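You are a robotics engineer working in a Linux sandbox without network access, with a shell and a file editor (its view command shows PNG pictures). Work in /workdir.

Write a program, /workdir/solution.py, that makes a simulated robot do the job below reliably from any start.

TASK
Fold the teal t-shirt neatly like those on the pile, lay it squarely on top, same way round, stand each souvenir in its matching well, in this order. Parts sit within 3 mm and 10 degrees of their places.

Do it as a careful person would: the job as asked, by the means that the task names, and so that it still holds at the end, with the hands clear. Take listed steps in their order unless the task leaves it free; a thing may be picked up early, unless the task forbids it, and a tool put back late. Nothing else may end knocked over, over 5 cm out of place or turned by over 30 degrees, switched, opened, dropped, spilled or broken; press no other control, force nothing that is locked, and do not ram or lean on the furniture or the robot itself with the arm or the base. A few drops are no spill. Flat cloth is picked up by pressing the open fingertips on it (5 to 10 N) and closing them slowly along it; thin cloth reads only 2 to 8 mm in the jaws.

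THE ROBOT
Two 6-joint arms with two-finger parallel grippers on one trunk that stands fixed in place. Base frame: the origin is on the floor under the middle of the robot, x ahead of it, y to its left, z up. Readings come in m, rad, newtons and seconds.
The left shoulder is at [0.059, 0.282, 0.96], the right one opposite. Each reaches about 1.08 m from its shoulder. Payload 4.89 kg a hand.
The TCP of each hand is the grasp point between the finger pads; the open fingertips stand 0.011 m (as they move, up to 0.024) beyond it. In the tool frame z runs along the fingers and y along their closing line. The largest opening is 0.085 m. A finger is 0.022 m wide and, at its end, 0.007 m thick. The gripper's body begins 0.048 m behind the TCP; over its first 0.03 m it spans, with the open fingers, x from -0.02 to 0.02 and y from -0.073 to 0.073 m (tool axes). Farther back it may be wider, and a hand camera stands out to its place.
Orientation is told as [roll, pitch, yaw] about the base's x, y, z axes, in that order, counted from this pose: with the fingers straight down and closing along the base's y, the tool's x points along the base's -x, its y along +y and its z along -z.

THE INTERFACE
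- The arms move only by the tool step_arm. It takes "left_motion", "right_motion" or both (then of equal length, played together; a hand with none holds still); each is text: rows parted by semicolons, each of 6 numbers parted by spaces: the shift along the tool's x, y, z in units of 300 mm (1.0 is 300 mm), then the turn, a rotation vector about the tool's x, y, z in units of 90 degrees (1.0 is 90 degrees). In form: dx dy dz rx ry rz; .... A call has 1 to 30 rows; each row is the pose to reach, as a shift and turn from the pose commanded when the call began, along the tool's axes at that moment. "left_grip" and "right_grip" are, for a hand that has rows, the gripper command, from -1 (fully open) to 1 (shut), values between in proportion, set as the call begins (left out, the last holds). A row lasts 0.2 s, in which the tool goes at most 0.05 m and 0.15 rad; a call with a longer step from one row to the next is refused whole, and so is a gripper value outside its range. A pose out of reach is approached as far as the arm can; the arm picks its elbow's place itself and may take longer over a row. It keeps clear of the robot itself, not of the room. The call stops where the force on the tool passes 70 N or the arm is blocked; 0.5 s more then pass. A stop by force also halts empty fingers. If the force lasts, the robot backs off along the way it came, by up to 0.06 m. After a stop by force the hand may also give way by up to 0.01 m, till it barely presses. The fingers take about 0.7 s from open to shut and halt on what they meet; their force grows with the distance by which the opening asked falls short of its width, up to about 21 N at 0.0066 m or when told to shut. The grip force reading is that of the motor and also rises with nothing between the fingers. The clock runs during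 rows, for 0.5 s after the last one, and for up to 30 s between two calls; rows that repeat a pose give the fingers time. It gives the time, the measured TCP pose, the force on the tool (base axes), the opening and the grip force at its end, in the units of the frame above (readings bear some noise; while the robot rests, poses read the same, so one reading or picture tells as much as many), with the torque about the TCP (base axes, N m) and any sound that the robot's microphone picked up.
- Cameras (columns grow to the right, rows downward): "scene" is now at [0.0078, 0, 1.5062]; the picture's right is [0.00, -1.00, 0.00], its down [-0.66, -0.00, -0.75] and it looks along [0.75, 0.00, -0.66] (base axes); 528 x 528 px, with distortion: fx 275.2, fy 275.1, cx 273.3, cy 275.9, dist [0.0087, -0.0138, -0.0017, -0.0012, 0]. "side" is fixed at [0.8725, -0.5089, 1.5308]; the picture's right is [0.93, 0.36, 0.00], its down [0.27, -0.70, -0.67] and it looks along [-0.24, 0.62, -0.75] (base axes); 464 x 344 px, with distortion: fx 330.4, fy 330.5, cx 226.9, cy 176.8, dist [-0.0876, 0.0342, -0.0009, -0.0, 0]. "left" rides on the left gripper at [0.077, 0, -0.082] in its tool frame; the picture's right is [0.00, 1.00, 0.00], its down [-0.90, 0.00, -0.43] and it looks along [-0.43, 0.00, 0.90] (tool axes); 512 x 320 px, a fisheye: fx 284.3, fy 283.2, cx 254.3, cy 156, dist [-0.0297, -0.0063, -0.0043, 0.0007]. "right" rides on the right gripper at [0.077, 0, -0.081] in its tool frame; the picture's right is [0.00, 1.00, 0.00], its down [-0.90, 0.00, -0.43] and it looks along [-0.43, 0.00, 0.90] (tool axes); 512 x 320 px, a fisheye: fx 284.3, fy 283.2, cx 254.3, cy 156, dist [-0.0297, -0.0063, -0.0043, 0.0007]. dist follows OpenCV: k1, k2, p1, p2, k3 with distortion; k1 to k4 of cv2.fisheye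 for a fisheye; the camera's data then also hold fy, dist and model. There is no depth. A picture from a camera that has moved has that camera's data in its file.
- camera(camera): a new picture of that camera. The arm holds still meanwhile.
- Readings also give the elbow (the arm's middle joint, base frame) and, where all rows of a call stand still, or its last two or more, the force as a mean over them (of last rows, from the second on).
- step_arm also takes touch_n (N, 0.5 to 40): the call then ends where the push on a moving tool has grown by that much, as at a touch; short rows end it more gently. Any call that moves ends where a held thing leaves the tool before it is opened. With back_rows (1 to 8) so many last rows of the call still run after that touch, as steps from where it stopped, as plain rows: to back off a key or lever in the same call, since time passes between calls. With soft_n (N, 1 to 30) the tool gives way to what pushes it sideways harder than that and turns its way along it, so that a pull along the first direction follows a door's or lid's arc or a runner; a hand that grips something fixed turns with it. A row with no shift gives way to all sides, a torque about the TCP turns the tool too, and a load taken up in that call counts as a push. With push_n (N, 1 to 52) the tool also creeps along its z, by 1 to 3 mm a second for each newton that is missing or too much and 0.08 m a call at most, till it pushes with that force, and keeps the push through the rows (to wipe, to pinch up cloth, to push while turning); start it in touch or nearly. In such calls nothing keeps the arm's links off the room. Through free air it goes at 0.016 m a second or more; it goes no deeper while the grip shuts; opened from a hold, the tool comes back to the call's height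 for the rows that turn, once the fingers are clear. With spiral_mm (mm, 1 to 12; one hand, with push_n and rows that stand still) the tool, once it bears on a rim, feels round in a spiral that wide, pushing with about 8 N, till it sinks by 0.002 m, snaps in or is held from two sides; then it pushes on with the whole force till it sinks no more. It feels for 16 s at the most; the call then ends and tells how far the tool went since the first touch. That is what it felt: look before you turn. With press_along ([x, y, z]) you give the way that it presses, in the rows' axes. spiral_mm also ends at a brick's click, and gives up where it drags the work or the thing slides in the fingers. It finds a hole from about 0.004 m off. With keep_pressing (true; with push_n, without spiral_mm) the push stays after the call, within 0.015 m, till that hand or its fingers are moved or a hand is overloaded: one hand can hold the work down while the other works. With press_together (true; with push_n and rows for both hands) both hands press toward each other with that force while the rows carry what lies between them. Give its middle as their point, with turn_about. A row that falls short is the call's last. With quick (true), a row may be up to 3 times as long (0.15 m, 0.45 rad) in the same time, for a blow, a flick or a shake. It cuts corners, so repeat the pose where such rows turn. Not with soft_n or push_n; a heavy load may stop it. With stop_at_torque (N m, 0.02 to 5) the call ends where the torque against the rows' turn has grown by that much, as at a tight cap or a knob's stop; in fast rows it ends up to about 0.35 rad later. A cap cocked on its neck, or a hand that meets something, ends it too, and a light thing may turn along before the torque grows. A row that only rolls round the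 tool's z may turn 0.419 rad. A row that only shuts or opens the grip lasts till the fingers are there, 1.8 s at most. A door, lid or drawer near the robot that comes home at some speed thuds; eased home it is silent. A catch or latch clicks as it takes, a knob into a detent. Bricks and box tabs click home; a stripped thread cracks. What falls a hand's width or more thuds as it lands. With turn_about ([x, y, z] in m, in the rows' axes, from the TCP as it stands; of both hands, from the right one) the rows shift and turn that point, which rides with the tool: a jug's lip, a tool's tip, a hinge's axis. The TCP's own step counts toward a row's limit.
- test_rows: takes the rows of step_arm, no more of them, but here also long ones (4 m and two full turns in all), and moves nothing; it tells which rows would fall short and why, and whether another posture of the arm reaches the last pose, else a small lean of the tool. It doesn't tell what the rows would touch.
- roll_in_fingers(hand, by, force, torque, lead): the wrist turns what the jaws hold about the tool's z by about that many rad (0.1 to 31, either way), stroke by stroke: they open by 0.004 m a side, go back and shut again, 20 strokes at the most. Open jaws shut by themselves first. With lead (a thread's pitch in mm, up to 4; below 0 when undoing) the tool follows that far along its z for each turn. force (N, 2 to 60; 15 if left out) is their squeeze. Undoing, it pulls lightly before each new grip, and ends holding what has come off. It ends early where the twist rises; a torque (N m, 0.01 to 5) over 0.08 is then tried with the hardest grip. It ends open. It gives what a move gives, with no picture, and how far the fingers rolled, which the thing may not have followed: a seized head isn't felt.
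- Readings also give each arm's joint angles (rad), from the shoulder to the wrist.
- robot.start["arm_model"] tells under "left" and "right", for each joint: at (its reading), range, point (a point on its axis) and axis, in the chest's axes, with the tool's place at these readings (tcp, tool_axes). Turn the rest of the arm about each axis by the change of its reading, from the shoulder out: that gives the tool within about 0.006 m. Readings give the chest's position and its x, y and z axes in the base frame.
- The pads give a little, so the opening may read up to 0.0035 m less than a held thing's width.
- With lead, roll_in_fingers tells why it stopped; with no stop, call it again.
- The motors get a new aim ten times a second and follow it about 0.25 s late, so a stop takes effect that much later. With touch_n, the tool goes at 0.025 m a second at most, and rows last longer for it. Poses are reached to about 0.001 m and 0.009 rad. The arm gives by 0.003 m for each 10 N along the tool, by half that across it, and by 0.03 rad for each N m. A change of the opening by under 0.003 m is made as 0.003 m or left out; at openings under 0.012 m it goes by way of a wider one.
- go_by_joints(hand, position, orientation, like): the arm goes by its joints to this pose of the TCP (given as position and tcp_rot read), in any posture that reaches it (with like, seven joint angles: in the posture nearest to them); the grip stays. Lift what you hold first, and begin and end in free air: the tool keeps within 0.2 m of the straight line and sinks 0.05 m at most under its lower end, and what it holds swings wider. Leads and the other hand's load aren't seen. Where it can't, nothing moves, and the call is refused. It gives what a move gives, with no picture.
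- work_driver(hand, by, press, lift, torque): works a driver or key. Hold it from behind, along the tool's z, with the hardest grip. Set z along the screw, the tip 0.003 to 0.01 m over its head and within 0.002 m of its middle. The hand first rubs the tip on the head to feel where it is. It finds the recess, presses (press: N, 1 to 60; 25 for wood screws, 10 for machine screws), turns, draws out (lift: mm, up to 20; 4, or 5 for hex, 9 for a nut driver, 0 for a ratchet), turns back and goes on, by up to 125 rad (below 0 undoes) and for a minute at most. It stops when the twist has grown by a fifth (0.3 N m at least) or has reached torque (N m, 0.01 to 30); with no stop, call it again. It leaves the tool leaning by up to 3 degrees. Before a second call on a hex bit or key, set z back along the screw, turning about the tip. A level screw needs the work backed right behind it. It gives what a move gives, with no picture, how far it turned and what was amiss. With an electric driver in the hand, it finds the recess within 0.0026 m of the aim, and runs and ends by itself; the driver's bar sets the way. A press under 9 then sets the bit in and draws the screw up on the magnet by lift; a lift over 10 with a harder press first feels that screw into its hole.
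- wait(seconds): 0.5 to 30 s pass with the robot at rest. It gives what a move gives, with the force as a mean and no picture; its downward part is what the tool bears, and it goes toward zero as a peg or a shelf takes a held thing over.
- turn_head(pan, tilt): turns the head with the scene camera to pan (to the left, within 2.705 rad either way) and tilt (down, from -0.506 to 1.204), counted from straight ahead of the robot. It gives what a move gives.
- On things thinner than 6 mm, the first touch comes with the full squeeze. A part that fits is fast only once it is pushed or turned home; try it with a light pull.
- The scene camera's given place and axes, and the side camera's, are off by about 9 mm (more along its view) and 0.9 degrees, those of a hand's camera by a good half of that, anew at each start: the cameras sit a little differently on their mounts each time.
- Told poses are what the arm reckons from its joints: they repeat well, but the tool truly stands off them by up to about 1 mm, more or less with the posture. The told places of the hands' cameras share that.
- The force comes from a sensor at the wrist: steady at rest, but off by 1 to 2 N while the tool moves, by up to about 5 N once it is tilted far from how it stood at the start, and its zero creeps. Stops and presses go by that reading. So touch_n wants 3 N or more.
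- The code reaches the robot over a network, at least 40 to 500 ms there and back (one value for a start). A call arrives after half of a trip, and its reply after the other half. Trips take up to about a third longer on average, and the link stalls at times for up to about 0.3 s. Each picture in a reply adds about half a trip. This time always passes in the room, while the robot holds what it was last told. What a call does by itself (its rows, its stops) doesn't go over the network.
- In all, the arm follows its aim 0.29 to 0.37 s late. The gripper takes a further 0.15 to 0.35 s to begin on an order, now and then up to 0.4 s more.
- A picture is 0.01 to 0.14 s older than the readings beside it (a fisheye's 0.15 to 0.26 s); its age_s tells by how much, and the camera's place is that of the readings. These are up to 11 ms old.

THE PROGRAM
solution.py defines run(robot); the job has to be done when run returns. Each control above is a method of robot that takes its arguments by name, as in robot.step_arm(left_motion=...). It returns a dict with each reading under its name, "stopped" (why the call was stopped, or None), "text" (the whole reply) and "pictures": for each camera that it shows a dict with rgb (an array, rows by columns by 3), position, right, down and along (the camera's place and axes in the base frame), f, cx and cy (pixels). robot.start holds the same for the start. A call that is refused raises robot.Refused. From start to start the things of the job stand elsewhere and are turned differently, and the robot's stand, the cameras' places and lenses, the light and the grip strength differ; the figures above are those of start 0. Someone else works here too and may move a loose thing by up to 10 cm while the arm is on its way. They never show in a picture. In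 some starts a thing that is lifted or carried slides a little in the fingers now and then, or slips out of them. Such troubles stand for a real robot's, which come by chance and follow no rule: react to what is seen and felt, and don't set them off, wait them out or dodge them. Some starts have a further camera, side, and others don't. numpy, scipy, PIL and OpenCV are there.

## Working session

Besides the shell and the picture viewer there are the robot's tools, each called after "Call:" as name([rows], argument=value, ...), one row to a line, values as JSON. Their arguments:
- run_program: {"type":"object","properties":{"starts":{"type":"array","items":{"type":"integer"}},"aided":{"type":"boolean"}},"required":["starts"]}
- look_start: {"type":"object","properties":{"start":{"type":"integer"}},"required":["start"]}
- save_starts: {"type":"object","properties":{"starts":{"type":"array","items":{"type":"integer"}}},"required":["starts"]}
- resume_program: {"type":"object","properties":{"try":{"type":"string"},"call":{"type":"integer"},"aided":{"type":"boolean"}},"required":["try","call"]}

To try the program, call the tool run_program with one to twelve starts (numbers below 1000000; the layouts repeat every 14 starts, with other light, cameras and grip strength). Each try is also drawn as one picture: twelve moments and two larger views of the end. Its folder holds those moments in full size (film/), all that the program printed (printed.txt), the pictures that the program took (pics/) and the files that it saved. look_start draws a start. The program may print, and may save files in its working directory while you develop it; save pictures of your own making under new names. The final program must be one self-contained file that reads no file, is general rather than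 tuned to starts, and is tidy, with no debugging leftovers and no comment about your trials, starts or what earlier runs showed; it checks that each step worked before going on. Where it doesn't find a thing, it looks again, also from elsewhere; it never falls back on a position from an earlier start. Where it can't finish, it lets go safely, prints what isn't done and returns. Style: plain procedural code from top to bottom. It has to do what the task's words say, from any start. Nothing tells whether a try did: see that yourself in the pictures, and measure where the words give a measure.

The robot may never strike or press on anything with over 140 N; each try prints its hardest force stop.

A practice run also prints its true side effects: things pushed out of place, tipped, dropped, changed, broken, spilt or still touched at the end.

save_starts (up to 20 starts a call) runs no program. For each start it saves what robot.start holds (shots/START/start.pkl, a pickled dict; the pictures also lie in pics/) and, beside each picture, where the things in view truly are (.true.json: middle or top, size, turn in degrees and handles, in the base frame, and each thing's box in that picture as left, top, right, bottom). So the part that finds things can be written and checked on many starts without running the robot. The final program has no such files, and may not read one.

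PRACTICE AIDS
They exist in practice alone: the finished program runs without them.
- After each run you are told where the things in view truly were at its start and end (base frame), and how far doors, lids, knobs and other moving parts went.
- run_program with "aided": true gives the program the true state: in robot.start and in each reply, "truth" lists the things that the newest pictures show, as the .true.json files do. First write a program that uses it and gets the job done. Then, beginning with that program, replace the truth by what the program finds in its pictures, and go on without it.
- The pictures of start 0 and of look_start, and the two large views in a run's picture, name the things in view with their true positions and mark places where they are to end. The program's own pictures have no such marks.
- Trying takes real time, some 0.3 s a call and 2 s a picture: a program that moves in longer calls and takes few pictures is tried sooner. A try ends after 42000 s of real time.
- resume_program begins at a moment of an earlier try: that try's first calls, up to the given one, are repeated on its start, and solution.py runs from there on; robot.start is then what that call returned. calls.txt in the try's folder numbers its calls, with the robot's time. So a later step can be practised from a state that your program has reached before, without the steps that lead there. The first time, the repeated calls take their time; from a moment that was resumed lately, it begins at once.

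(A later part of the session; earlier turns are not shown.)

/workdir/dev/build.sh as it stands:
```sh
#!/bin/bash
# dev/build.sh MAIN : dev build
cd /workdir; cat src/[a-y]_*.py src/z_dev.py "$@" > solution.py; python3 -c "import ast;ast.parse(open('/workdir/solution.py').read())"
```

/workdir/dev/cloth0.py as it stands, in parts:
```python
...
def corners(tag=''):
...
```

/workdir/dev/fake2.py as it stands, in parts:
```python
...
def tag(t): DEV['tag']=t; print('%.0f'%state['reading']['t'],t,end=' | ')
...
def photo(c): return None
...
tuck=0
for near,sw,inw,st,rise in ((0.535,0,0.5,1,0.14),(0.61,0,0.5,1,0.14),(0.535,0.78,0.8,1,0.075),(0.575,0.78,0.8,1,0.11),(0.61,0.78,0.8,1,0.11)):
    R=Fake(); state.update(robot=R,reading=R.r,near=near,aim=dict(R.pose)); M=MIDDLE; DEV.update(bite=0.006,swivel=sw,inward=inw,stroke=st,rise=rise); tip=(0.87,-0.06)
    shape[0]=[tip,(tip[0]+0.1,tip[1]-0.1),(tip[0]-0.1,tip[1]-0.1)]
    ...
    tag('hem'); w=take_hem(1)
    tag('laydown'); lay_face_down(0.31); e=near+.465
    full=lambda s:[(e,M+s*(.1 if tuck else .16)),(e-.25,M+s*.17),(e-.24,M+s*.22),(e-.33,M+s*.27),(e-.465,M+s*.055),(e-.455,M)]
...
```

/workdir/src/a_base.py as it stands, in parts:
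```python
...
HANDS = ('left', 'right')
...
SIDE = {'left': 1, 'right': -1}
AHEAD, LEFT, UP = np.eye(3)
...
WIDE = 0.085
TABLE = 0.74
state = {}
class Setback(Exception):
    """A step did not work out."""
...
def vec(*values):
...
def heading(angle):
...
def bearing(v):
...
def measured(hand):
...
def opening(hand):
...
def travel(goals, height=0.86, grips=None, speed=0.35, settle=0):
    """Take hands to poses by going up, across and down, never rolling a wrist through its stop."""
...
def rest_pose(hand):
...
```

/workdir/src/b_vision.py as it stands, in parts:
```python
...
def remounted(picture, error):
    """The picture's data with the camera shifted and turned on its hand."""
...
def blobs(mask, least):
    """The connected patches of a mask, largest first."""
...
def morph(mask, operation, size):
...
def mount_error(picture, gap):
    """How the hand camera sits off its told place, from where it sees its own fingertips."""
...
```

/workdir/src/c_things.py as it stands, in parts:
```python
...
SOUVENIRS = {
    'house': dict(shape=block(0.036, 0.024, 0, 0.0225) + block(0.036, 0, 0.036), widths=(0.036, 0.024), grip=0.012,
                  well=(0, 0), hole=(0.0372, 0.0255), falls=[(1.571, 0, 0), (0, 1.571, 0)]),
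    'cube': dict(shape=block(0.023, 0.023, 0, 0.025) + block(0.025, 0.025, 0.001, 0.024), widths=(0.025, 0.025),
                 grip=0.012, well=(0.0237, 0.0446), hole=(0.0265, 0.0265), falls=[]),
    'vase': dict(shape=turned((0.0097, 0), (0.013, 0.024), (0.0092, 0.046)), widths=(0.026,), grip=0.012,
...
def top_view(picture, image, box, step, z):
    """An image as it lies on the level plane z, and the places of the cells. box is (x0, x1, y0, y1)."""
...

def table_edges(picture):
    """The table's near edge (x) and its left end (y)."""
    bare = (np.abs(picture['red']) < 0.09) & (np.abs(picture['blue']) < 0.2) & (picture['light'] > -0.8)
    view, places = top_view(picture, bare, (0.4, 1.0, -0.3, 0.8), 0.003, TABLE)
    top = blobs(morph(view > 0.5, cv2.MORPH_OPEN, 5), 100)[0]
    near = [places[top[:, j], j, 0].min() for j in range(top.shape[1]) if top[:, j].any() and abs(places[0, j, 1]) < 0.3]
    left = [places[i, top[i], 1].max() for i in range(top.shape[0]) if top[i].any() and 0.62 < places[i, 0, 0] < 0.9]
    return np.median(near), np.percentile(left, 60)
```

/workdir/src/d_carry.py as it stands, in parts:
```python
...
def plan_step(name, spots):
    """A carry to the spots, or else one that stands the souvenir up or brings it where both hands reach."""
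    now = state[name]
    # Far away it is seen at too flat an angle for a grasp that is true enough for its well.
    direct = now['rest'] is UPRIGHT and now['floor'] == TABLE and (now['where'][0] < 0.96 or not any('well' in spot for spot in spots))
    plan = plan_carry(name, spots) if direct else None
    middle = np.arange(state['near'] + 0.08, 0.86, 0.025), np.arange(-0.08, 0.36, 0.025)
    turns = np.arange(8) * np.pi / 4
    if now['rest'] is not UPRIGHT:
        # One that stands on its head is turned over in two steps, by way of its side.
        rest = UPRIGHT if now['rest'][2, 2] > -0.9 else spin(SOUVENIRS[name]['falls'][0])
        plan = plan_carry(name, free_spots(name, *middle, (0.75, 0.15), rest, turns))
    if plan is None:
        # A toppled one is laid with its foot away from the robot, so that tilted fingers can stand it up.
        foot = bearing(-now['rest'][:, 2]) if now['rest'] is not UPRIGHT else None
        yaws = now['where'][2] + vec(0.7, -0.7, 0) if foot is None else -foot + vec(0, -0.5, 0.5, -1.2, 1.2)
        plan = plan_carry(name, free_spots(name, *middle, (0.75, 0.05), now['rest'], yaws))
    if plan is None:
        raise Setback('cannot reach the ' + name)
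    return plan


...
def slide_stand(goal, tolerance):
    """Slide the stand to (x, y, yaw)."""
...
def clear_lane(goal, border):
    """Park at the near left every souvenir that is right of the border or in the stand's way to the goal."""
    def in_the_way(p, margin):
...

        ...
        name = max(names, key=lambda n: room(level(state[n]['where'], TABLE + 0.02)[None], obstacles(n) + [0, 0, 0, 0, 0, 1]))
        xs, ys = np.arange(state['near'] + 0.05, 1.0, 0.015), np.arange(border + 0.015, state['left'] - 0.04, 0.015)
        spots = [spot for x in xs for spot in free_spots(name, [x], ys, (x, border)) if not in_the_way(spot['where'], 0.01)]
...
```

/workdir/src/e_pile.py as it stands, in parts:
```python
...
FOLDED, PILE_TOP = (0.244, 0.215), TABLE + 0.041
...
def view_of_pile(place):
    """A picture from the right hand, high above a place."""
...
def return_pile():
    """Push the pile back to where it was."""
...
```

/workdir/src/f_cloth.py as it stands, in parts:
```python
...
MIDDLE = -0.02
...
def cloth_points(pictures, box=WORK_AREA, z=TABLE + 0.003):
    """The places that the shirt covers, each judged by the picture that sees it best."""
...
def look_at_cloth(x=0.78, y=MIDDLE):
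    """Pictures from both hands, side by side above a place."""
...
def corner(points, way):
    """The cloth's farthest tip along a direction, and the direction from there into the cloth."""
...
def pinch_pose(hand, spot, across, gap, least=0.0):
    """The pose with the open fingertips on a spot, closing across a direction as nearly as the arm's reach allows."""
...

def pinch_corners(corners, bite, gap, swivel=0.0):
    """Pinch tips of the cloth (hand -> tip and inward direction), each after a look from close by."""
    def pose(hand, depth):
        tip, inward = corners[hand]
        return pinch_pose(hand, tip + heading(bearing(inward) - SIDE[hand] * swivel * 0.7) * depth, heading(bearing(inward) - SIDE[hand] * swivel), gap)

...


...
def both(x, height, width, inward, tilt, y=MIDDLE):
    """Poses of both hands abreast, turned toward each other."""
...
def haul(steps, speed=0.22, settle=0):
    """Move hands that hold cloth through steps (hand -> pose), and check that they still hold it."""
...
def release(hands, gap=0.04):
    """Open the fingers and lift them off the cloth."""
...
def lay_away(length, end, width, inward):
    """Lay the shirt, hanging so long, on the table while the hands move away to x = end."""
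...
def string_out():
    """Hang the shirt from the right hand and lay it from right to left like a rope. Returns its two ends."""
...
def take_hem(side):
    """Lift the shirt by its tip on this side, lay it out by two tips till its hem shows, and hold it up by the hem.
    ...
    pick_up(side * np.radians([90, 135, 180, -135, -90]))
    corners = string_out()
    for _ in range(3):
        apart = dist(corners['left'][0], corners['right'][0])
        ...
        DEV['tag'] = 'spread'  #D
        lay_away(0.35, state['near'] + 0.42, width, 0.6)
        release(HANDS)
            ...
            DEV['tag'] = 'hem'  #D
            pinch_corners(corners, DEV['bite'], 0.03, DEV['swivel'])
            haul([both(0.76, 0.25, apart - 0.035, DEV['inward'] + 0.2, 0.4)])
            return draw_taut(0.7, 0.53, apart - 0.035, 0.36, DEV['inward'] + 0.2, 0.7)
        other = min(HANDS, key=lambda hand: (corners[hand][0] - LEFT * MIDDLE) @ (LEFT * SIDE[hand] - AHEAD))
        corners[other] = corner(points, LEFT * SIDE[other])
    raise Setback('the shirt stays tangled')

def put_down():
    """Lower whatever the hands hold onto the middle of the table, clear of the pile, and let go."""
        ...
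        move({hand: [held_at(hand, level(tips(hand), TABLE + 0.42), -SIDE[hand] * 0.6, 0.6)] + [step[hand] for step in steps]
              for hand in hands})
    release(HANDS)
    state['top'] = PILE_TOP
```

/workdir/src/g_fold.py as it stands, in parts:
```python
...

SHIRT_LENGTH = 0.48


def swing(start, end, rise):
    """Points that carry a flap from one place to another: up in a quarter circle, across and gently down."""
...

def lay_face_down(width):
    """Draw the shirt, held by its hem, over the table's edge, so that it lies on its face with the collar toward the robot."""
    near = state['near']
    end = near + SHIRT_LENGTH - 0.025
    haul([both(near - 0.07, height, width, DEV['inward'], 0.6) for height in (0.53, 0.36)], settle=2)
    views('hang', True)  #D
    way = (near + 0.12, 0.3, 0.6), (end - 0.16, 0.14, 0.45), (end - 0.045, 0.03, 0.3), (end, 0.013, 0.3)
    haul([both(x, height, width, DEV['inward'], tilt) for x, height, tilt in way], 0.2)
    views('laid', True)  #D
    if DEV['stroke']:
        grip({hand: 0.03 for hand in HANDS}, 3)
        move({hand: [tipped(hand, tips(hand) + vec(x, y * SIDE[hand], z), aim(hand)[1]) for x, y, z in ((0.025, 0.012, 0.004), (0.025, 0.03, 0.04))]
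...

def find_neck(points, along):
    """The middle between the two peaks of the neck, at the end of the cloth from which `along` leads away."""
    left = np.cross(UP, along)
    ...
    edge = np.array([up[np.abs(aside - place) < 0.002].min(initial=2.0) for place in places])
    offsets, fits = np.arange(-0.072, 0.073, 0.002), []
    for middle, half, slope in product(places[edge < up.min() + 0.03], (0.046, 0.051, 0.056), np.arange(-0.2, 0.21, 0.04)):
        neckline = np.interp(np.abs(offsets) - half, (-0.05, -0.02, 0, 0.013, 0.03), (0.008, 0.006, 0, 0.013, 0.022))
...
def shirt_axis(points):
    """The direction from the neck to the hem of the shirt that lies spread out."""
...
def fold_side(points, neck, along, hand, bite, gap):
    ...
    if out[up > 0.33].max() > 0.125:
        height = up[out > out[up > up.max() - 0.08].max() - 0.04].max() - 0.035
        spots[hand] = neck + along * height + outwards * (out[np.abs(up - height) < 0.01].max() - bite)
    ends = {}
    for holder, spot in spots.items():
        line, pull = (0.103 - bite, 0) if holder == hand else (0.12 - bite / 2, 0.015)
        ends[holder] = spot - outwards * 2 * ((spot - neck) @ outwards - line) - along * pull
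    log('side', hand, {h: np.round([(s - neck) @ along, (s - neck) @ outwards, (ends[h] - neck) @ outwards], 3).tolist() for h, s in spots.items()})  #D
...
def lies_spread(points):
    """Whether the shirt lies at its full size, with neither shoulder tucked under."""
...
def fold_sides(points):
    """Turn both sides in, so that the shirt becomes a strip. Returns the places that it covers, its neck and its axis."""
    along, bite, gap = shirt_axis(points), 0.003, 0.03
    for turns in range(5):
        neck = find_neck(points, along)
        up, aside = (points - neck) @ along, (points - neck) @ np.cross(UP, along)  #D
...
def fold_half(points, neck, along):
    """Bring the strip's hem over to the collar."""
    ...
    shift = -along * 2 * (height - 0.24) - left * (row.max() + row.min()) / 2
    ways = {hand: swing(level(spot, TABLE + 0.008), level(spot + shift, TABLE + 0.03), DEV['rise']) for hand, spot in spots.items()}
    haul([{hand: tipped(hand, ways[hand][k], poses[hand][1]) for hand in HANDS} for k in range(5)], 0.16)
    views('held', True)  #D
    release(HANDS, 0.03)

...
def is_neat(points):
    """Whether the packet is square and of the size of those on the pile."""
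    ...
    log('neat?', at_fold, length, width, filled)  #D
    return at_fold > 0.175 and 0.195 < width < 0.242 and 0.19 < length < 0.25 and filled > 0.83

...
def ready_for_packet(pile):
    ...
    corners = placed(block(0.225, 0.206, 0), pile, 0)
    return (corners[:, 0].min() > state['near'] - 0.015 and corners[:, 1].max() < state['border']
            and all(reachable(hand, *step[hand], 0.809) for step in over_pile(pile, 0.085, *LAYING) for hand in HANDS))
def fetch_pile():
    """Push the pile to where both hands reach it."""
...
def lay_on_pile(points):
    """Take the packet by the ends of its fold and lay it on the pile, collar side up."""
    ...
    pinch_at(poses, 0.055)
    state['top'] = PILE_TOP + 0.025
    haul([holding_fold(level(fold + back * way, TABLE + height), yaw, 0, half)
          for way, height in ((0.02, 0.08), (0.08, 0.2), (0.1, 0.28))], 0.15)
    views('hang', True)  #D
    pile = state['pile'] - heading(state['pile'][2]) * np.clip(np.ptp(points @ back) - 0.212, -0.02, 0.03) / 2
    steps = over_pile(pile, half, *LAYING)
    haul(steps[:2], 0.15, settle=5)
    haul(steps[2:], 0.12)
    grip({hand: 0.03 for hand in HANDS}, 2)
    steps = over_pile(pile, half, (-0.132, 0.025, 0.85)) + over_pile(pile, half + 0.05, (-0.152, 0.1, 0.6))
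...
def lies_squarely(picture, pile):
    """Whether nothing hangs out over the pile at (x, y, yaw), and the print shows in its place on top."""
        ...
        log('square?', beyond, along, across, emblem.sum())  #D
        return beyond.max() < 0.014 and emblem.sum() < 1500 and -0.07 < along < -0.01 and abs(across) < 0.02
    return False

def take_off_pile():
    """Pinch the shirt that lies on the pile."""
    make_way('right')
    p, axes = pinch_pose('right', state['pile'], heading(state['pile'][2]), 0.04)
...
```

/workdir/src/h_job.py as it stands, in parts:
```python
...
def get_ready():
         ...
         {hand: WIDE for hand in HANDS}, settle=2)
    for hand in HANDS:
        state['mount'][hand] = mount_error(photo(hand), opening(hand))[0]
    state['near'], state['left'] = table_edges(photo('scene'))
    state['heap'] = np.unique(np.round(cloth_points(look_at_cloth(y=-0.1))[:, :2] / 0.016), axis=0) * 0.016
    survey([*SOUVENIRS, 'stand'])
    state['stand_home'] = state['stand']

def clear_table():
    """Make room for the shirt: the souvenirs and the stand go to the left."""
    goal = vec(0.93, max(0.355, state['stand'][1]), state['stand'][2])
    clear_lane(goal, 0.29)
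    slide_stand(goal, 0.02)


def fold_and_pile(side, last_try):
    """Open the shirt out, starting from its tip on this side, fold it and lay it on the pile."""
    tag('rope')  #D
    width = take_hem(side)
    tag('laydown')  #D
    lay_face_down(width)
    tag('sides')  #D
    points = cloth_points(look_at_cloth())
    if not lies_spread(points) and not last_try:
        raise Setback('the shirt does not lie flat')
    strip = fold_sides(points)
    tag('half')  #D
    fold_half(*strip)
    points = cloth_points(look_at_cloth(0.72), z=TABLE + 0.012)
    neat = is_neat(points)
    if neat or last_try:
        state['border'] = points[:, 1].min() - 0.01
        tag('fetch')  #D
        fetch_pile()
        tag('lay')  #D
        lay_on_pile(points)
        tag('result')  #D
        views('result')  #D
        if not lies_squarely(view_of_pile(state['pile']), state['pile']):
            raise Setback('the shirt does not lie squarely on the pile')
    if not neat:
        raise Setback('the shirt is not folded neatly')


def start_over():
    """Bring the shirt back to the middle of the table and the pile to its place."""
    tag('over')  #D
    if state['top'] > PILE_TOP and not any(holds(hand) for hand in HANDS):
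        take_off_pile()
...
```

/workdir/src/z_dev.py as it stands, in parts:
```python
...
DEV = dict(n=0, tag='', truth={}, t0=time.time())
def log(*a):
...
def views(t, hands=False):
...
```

```bash
cd /workdir && python3 - <<'E'
import re
def sub(f,a,b,n=1):
    s=open(f).read(); assert s.count(a)>=1,(f,a); 
    if n==1: assert s.count(a)==1,(f,a,s.count(a))
    open(f,'w').write(s.replace(a,b))
s=open('src/c_things.py').read(); i=s.index('def table_edges(')
open('src/c_things.py','w').write(s[:i]+'''def table_reach(picture, box, way):
    """How far the table's top goes on within a box, toward the robot or to the left."""
    bare = (np.abs(picture['red']) < 0.12) & (np.abs(picture['blue']) < 0.25) & (picture['light'] > -0.8)
    view, places = top_view(picture, bare, box, 0.003, TABLE)
    for top in blobs(morph(view > 0.5, cv2.MORPH_OPEN, 5), 100)[:1]:
        reach = np.where(top, places @ way, -np.inf).max(axis=int(way[1] != 0))
        return np.percentile(reach[np.isfinite(reach)], 60)
    raise Setback('cannot see the table')
''')
sub('src/h_job.py','''    for hand in HANDS:
        state['mount'][hand] = mount_error(photo(hand), opening(hand))[0]
    state['near'], state['left'] = table_edges(photo('scene'))
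    state['heap'] = np.unique(np.round(cloth_points(look_at_cloth(y=-0.1))[:, :2] / 0.016), axis=0) * 0.016
''','''    first = {hand: photo(hand) for hand in HANDS}
    state['mount'] = {hand: mount_error(first[hand], opening(hand))[0] for hand in HANDS}
    state['left'] = table_reach(remounted(first['left'], state['mount']['left']), (0.8, 1.0, 0.1, 0.85), LEFT)
    pictures = look_at_cloth(y=-0.1)
    state['near'] = -table_reach(pictures[0], (0.45, 0.8, -0.2, 0.2), -AHEAD)
    state['heap'] = np.unique(np.round(cloth_points(pictures)[:, :2] / 0.016), axis=0) * 0.016
    log('table', state['near'], state['left'])  #D
''')
sub('src/d_carry.py',"np.arange(state['near'] + 0.08, 0.86, 0.025)","np.arange(state['near'] + 0.065, 0.86, 0.025)")
sub('src/d_carry.py',"np.arange(state['near'] + 0.05, 1.0, 0.015)","np.arange(state['near'] + 0.04, 1.0, 0.015)")
f='src/f_cloth.py'
sub(f,'''def pinch_corners(corners, bite, gap, swivel=0.0):''','''def pinch_corners(corners, bite, gap):''')
sub(f,'''        return pinch_pose(hand, tip + heading(bearing(inward) - SIDE[hand] * swivel * 0.7) * depth, heading(bearing(inward) - SIDE[hand] * swivel), gap)''','''        return pinch_pose(hand, tip + inward * depth, inward, gap)''')
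sub(f,"lay_away(0.35, state['near'] + 0.42, width, 0.6)","lay_away(0.35, state['near'] + 0.41, width, 0.6)")
sub(f,"pinch_corners(corners, DEV['bite'], 0.03, DEV['swivel'])","pinch_corners(corners, 0.005, 0.03)")
sub(f,"DEV['inward'] + 0.2","0.7",2)
sub(f,'''    corners = string_out()
    for _ in range(3):''','''    corners = string_out()
    for turn in range(4):''')
sub(f,'''        other = min(HANDS, key=lambda hand: (corners[hand][0] - LEFT * MIDDLE) @ (LEFT * SIDE[hand] - AHEAD))
        corners[other] = corner(points, LEFT * SIDE[other])
''','''        nearer = max(HANDS, key=lambda hand: (corners[hand][0] - LEFT * MIDDLE) @ (LEFT * SIDE[hand] - AHEAD))
        corners.update({hand: corner(points, LEFT * SIDE[hand]) for hand in HANDS if hand != nearer or turn % 2 == 0})
''')
f='src/g_fold.py'
s=open(f).read(); i=s.index('def lay_face_down('); j=s.index('def find_neck(')
s=s[:i]+'''def lay_face_down(width):
    """Draw the shirt, held by its hem, over the table's edge, so that it lies on its face with the collar toward the robot."""
    near = state['near']
    end = min(near + SHIRT_LENGTH - 0.033, 1.057)
    haul([both(near - 0.08, height, width, 0.5, 0.6) for height in (0.53, 0.36)], settle=2)
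    way = (near + 0.11, 0.3, 0.6), (end - 0.16, 0.14, 0.45), (end - 0.045, 0.03, 0.3), (end, 0.013, 0.3)
    haul([both(x, height, width, 0.5, tilt) for x, height, tilt in way], 0.2)
    release(HANDS, 0.03)


'''+s[j:]
open(f,'w').write(s)
sub(f,'''def find_neck(points, along):
    """The middle between the two peaks of the neck, at the end of the cloth from which `along` leads away."""''','''def find_neck(points, along, last=None):
    """The middle between the neck's two peaks, near its last place, at the end of the cloth from which `along` leads away."""''')
sub(f,'''    offsets, fits = np.arange(-0.072, 0.073, 0.002), []
    for middle, half, slope in product(places[edge < up.min() + 0.03], (0.046''','''    middles = places[edge < up.min() + 0.03] if last is None else last @ left + np.arange(-0.014, 0.015, 0.002)
    offsets, fits = np.arange(-0.072, 0.073, 0.002), []
    for middle, half, slope in product(middles, (0.046''')
sub(f,'''    along, bite, gap = shirt_axis(points), 0.003, 0.03
    for turns in range(5):
        neck = find_neck(points, along)''','''    along, neck, bite, gap = shirt_axis(points), None, 0.003, 0.03
    for turns in range(5):
        neck = find_neck(points, along, neck)''')
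sub(f,'''        height = up[out > out[up > up.max() - 0.08].max() - 0.04].max() - 0.035
''','''        height = min(up[out > out[up > up.max() - 0.08].max() - 0.04].max() - 0.035, (FARTHEST_PINCH - neck[0]) / along[0])
''')
sub(f,'''        line, pull = (0.103 - bite, 0) if holder == hand else (0.12 - bite / 2, 0.015)
        ends[holder] = spot - outwards * 2 * ((spot - neck) @ outwards - line) - along * pull''','''        far = (spot - neck) @ outwards
        line, pull = (0.103 - bite, 0) if holder == hand else (0.12 + 0.15 * max(far - 0.2, 0) - bite / 2, 0.015)
        ends[holder] = spot - outwards * 2 * (far - line) - along * pull''')
sub(f,"SHIRT_LENGTH = 0.48\n","SHIRT_LENGTH = 0.48\n# Beyond this x a forearm comes too near the table while it turns a side in.\nFARTHEST_PINCH = 1.03\n")
sub(f,"DEV['rise']","0.14")
sub(f,"    views('held', True)  #D\n","")
sub(f,"    views('hang', True)  #D\n","")
sub(f,"at_fold > 0.175 and 0.195 < width < 0.242 and 0.19 < length < 0.25 and filled > 0.83","at_fold > 0.17 and 0.185 < width < 0.245 and 0.19 < length < 0.255 and filled > 0.81")
sub(f,"corners[:, 0].min() > state['near'] - 0.015","corners[:, 0].min() > state['near'] - 0.03")
sub(f,"    state['top'] = PILE_TOP + 0.025\n","")
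sub(f,"pile = state['pile'] - heading(state['pile'][2]) * np.clip(np.ptp(points @ back) - 0.212, -0.02, 0.03) / 2","pile = state['pile'] - heading(state['pile'][2]) * np.clip(np.ptp(points @ back) - 0.2, -0.01, 0.04) / 2")
sub(f,"    haul(steps[2:], 0.12)\n","    state['top'] = PILE_TOP + 0.025\n    haul(steps[2:], 0.12)\n")
sub(f,"beyond.max() < 0.014","beyond.max() < 0.015")
s=open(f).read(); open(f,'w').write(s[:s.index('\n\ndef take_off_pile')])
E
tail -20 src/g_fold.py; grep -n "DEV\[" src/[a-h]*.py | grep -v '#D'
```

```text
    haul(steps[:2], 0.15, settle=5)
    state['top'] = PILE_TOP + 0.025
    haul(steps[2:], 0.12)
    grip({hand: 0.03 for hand in HANDS}, 2)
    steps = over_pile(pile, half, (-0.132, 0.025, 0.85)) + over_pile(pile, half + 0.05, (-0.152, 0.1, 0.6))
    move({hand: [step[hand] for step in steps] for hand in HANDS}, 0.12)


def lies_squarely(picture, pile):
    """Whether nothing hangs out over the pile at (x, y, yaw), and the print shows in its place on top."""
    box, z, axes = np.repeat(pile[:2], 2) + (-0.22, 0.22, -0.22, 0.22), PILE_TOP + 0.015, spin(UP * pile[2])[:2, :2]
    beyond = np.abs((cloth_points([picture], box, z)[:, :2] - pile[:2]) @ axes).max(axis=0) - np.array(FOLDED) / 2
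    red, places = top_view(picture, picture['rgb'][..., 0], box, 0.002, z)
    places = (places[..., :2] - pile[:2]) @ axes
    red *= (np.abs(places) < (0.1, 0.07)).all(axis=-1)
    for emblem in blobs(morph(red > 0.55 * np.percentile(red, 99.5), cv2.MORPH_OPEN, 5), 250)[:1]:
        along, across = (places[emblem].min(axis=0) + places[emblem].max(axis=0)) / 2
        log('square?', beyond, along, across, emblem.sum())  #D
        return beyond.max() < 0.015 and emblem.sum() < 1500 and -0.07 < along < -0.01 and abs(across) < 0.02
    return False
```

```bash
cd /workdir && python3 - <<'E'
def sub(f,a,b):
    s=open(f).read(); assert s.count(a)==1,(f,a,s.count(a)); open(f,'w').write(s.replace(a,b))
f='src/h_job.py'
s=open(f).read(); i=s.index('def clear_table(')
s=s[:i]+'''def clear_table():
    """Make room for the shirt: the souvenirs and the stand go to the left."""
    goal = vec(0.93, max(0.355, state['stand'][1]), state['stand'][2])
    clear_lane(goal, 0.29)
    slide_stand(goal, 0.02)
    state['heap'] = []


def fold_and_pile(side, last_try):
    """Open the shirt out, starting from its tip on this side, fold it and lay it on the pile."""
    tag('rope')  #D
    width = take_hem(side)
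    tag('laydown')  #D
    lay_face_down(width)
    tag('sides')  #D
    points = cloth_points(look_at_cloth())
    if not lies_spread(points) and not last_try:
        raise Setback('the shirt does not lie flat')
    strip = fold_sides(points)
    tag('half')  #D
    fold_half(*strip)
    points = cloth_points(look_at_cloth(0.72), z=TABLE + 0.012)
    neat = is_neat(points)
    if neat or last_try:
        state['border'] = points[:, 1].min() - 0.01
        tag('fetch')  #D
        fetch_pile()
        tag('lay')  #D
        lay_on_pile(points)
        tag('result')  #D
        views('result')  #D
        if not lies_squarely(view_of_pile(state['pile']), state['pile']):
            raise Setback('the shirt does not lie squarely on the pile')
    if not neat:
        raise Setback('the shirt is not folded neatly')


def trouble_with(step, *arguments):
    """Do a step. Returns why it failed, or None."""
    try:
        step(*arguments)
    except (Setback, state['robot'].Refused) as trouble:
        log('TROUBLE', traceback.format_exc()); print(DEV['tag'], trouble); views('trouble')  #D
        return str(trouble)
    return None


def do_shirt():
    """Fold the shirt onto the pile, starting over after a setback as long as it is not on the pile."""
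    clear_table()
    for side, last_try in ((1, False), (-1, False), (1, True)):
        trouble = trouble_with(fold_and_pile, side, last_try)
        if not trouble:
            return
        put_down()
        if state['top'] > PILE_TOP:
            break
        if 'home' in state:
            return_pile()
    raise Setback(trouble)


def run(robot):
    state.update(robot=robot, reading=robot.start, mount={}, table_colour={}, seated=[], heap=[], top=PILE_TOP)
    state['aim'] = {hand: measured(hand) for hand in HANDS}
    tag('ready')  #D
    trouble = trouble_with(get_ready)
    if trouble:
        print('Not done: the shirt and the souvenirs;', trouble)
        return
    tag('clear')  #D
    troubles = {'the shirt': trouble_with(do_shirt)}
    if 'home' in state:
        tag('return')  #D
        troubles['the pile'] = trouble_with(return_pile)
    tag('stand')  #D
    troubles['the stand'] = trouble_with(slide_stand, state['stand_home'], 0.006)
    for name in SOUVENIRS:
        tag('seat-' + name)  #D
        troubles['the ' + name] = trouble_with(seat, name)
    travel({hand: rest_pose(hand) for hand in HANDS}, 0.9, {hand: WIDE for hand in HANDS})
    for what, trouble in troubles.items():
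        if trouble:
            print('Not done:', what + ';', trouble)
'''
open(f,'w').write(s)
sub('src/f_cloth.py','''              for hand in hands})
    release(HANDS)
    state['top'] = PILE_TOP''','''              for hand in hands})
        state['top'] = PILE_TOP
    release(HANDS)''')
f='dev/fake2.py'
s=open(f).read()
s=s.replace("for near,sw,inw,st,rise in ((0.535,0,0.5,1,0.14),(0.61,0,0.5,1,0.14),(0.535,0.78,0.8,1,0.075),(0.575,0.78,0.8,1,0.11),(0.61,0.78,0.8,1,0.11)):","def start_over(): put_down(); state['top']=PILE_TOP; return_pile()\nfor near in (0.566,0.576,0.622):")
s=s.replace("DEV.update(bite=0.006,swivel=sw,inward=inw,stroke=st,rise=rise); ","")
s=s.replace("e=near+.465","e=min(near+.477,1.087)")
open(f,'w').write(s)
E
cat > dev/main_full.py <<'E'
_run = run
def run(robot):
    try:
        _run(robot); print('t', state['reading']['t'], state['seated'])
    except Exception as e:
        log(traceback.format_exc()); print('CRASH', DEV['tag'], repr(e))
E
python3 dev/fake2.py '(0.572,0.62)' 2>&1 | cut -c1-260
```

```text
0 hem | 88 laydown | 97 sides | 135 half | [[0.36, -0.48, -0.8], [0.32, 0.42, -0.85]] 150 fetch | [ 0.8199 -0.2834  0.3   ]167 lay | 191 over | 209 again | 245 slip['left'] | 300 slip['right'] | 356 slip[] | 390 return | 404 end | 
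   (192.4, 'over', 'right', [0.803, -0.287, 1.141], [0.815, 0.893, 1.601, -0.166, 1.397])
0 hem | 88 laydown | 97 sides | 135 half | [[0.37, -0.47, -0.8], [0.33, 0.42, -0.85]] 150 fetch | [ 0.8199 -0.2834  0.3   ]167 lay | 191 over | 209 again | 245 slip['left'] | 300 slip['right'] | 356 slip[] | 390 return | 404 end | 
   (192.4, 'over', 'right', [0.803, -0.287, 1.141], [0.815, 0.893, 1.601, -0.166, 1.397])
0 hem | 87 laydown | 96 sides | 134 half | [[0.37, -0.47, -0.8], [0.33, 0.42, -0.85]] 148 fetch | [ 0.8199 -0.2834  0.3   ]164 lay | 189 over | 206 again | 243 slip['left'] | 298 slip['right'] | 353 slip[] | 387 return | 402 end | 
   (190.2, 'over', 'right', [0.803, -0.287, 1.141], [0.815, 0.893, 1.601, -0.166, 1.397])
0.572 (0.887, -0.507, -0.57) g85/6-> [ 0.8  -0.31  0.5 ] 0.5s | back g85/6-> [ 0.89 -0.51 -0.57] 0.2s 
0.572 (0.829, -0.613, -0.24) g85/6-> [ 0.8 -0.3  0.4] 0.3s | back g85/6-> [ 0.83 -0.61 -0.24] 0.2s 
0.572 (0.847, -0.614, 0.445) g60/6-> [ 0.74 -0.29  0.3 ] 0.7s | back g85/6-> [ 0.85 -0.61  0.44] 0.1s 
0.572 (0.781, -0.616, 0.15) g85/6-> [ 0.74 -0.29  0.1 ] 0.4s | back g85/6-> [ 0.78 -0.62  0.15] 0.2s 
0.572 (0.856, -0.576, 0.12) g85/6-> [ 0.8  -0.29  0.2 ] 0.4s | back g85/6-> [ 0.86 -0.58  0.12] 0.2s 
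0.572 (0.857, -0.638, 0.3) g40/2-> [ 0.82 -0.53  0.3 ] 0.6s g85/6-> [ 0.76 -0.31  0.3 ] 0.4s | back g85/6-> [ 0.86 -0.64  0.3 ] 0.1s 
0.572 (0.834, -0.52, -0.47) g85/6-> [ 0.8  -0.31  0.5 ] 0.3s | back g85/6-> [ 0.83 -0.52 -0.47] 0.1s 
0.572 (0.75, -0.737, 0.17) g85/6-> [ 0.72 -0.28  0.  ] 0.4s | back g85/6-> [ 0.75 -0.74  0.17] 0.2s 
0.572 (0.748, -0.53, 0.2) g85/6-> [ 0.72 -0.26 -0.  ] 0.2s | back g85/6-> [ 0.75 -0.53  0.2 ] 0.2s 
0.572 (0.854, -0.491, 0.55) g85/6-> [ 0.76 -0.32  0.5 ] 0.5s | back g85/6-> [ 0.85 -0.49  0.55] 0.1s 
0.572 (0.873, -0.62, 0.21) g60/6-> [ 0.8  -0.29  0.2 ] 0.5s | back g85/6-> [ 0.87 -0.62  0.21] 0.2s 
0.572 (0.81, -0.707, 0.21) g85/6-> [ 0.72 -0.29  0.2 ] 0.4s | back g85/6-> [ 0.81 -0.71  0.21] 0.2s 
0.572 (0.858, -0.604, -0.4) g85/6-> [ 0.8  -0.31  0.5 ] 0.3s | back g85/6-> [ 0.86 -0.6  -0.4 ] 0.2s 
0.572 (0.769, -0.628, 0.19) g85/6-> [ 0.72 -0.29  0.1 ] 0.4s | back g85/6-> [ 0.77 -0.63  0.19] 0.2s 
0.572 (0.92, -0.6, 0) g25/2-> [ 0.9  -0.5   0.17] 0.7s g60/6-> [ 0.8  -0.29  0.2 ] 0.6s | back g85/6-> [ 0.92 -0.6   0.  ] 0.2s 
0.572 (0.9, -0.7, 0.4) cannot reach the pile
0.62 (0.887, -0.507, -0.57) g85/6-> [ 0.8  -0.31  0.5 ] 0.5s | back g85/6-> [ 0.89 -0.51 -0.57] 0.2s 
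0.62 (0.829, -0.613, -0.24) g85/6-> [ 0.8 -0.3  0.4] 0.3s | back g85/6-> [ 0.83 -0.61 -0.24] 0.2s 
0.62 (0.847, -0.614, 0.445) g60/6-> [ 0.76 -0.29  0.1 ] 0.7s | back g85/6-> [ 0.85 -0.61  0.44] 0.2s 
0.62 (0.781, -0.616, 0.15) g85/6-> [ 0.76 -0.28  0.  ] 0.4s | back g85/6-> [ 0.78 -0.62  0.15] 0.2s 
0.62 (0.856, -0.576, 0.12) g85/6-> [ 0.8  -0.29  0.2 ] 0.4s | back g85/6-> [ 0.86 -0.58  0.12] 0.2s 
0.62 (0.857, -0.638, 0.3) g60/6-> [ 0.78 -0.29  0.2 ] 0.6s | back g85/6-> [ 0.86 -0.64  0.3 ] 0.2s 
0.62 (0.834, -0.52, -0.47) g85/6-> [ 0.8  -0.31  0.5 ] 0.3s | back g85/6-> [ 0.83 -0.52 -0.47] 0.2s 
0.62 (0.75, -0.737, 0.17) g85/6-> [ 0.74 -0.26  0.  ] 0.3s | back g85/6-> [ 0.75 -0.74  0.17] 0.2s 
0.62 (0.748, -0.53, 0.2) g85/6-> [ 0.74 -0.26 -0.  ] 0.2s | back g85/6-> [ 0.75 -0.53  0.2 ] 0.2s 
0.62 (0.854, -0.491, 0.55) g85/6-> [ 0.78 -0.32  0.5 ] 0.5s | back g85/6-> [ 0.85 -0.49  0.55] 0.1s 
0.62 (0.873, -0.62, 0.21) g60/6-> [ 0.8  -0.29  0.2 ] 0.6s | back g85/6-> [ 0.87 -0.62  0.21] 0.2s 
0.62 (0.81, -0.707, 0.21) g85/6-> [ 0.76 -0.26 -0.  ] 0.5s | back g85/6-> [ 0.81 -0.71  0.21] 0.2s 
0.62 (0.858, -0.604, -0.4) g85/6-> [ 0.8  -0.31  0.5 ] 0.3s | back g85/6-> [ 0.86 -0.6  -0.4 ] 0.2s 
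0.62 (0.769, -0.628, 0.19) g85/6-> [ 0.74 -0.28  0.  ] 0.3s | back g85/6-> [ 0.77 -0.63  0.19] 0.2s 
0.62 (0.92, -0.6, 0) g25/2-> [ 0.9  -0.5   0.17] 0.7s g60/6-> [ 0.8  -0.29  0.2 ] 0.6s | back g85/6-> [ 0.92 -0.6   0.  ] 0.1s 
0.62 (0.9, -0.7, 0.4) cannot reach the pile
```

```bash
cd /workdir && bash dev/build.sh dev/main_full.py && python3 -m pyflakes solution.py 2>/dev/null | head
```

```text
(no output)
```

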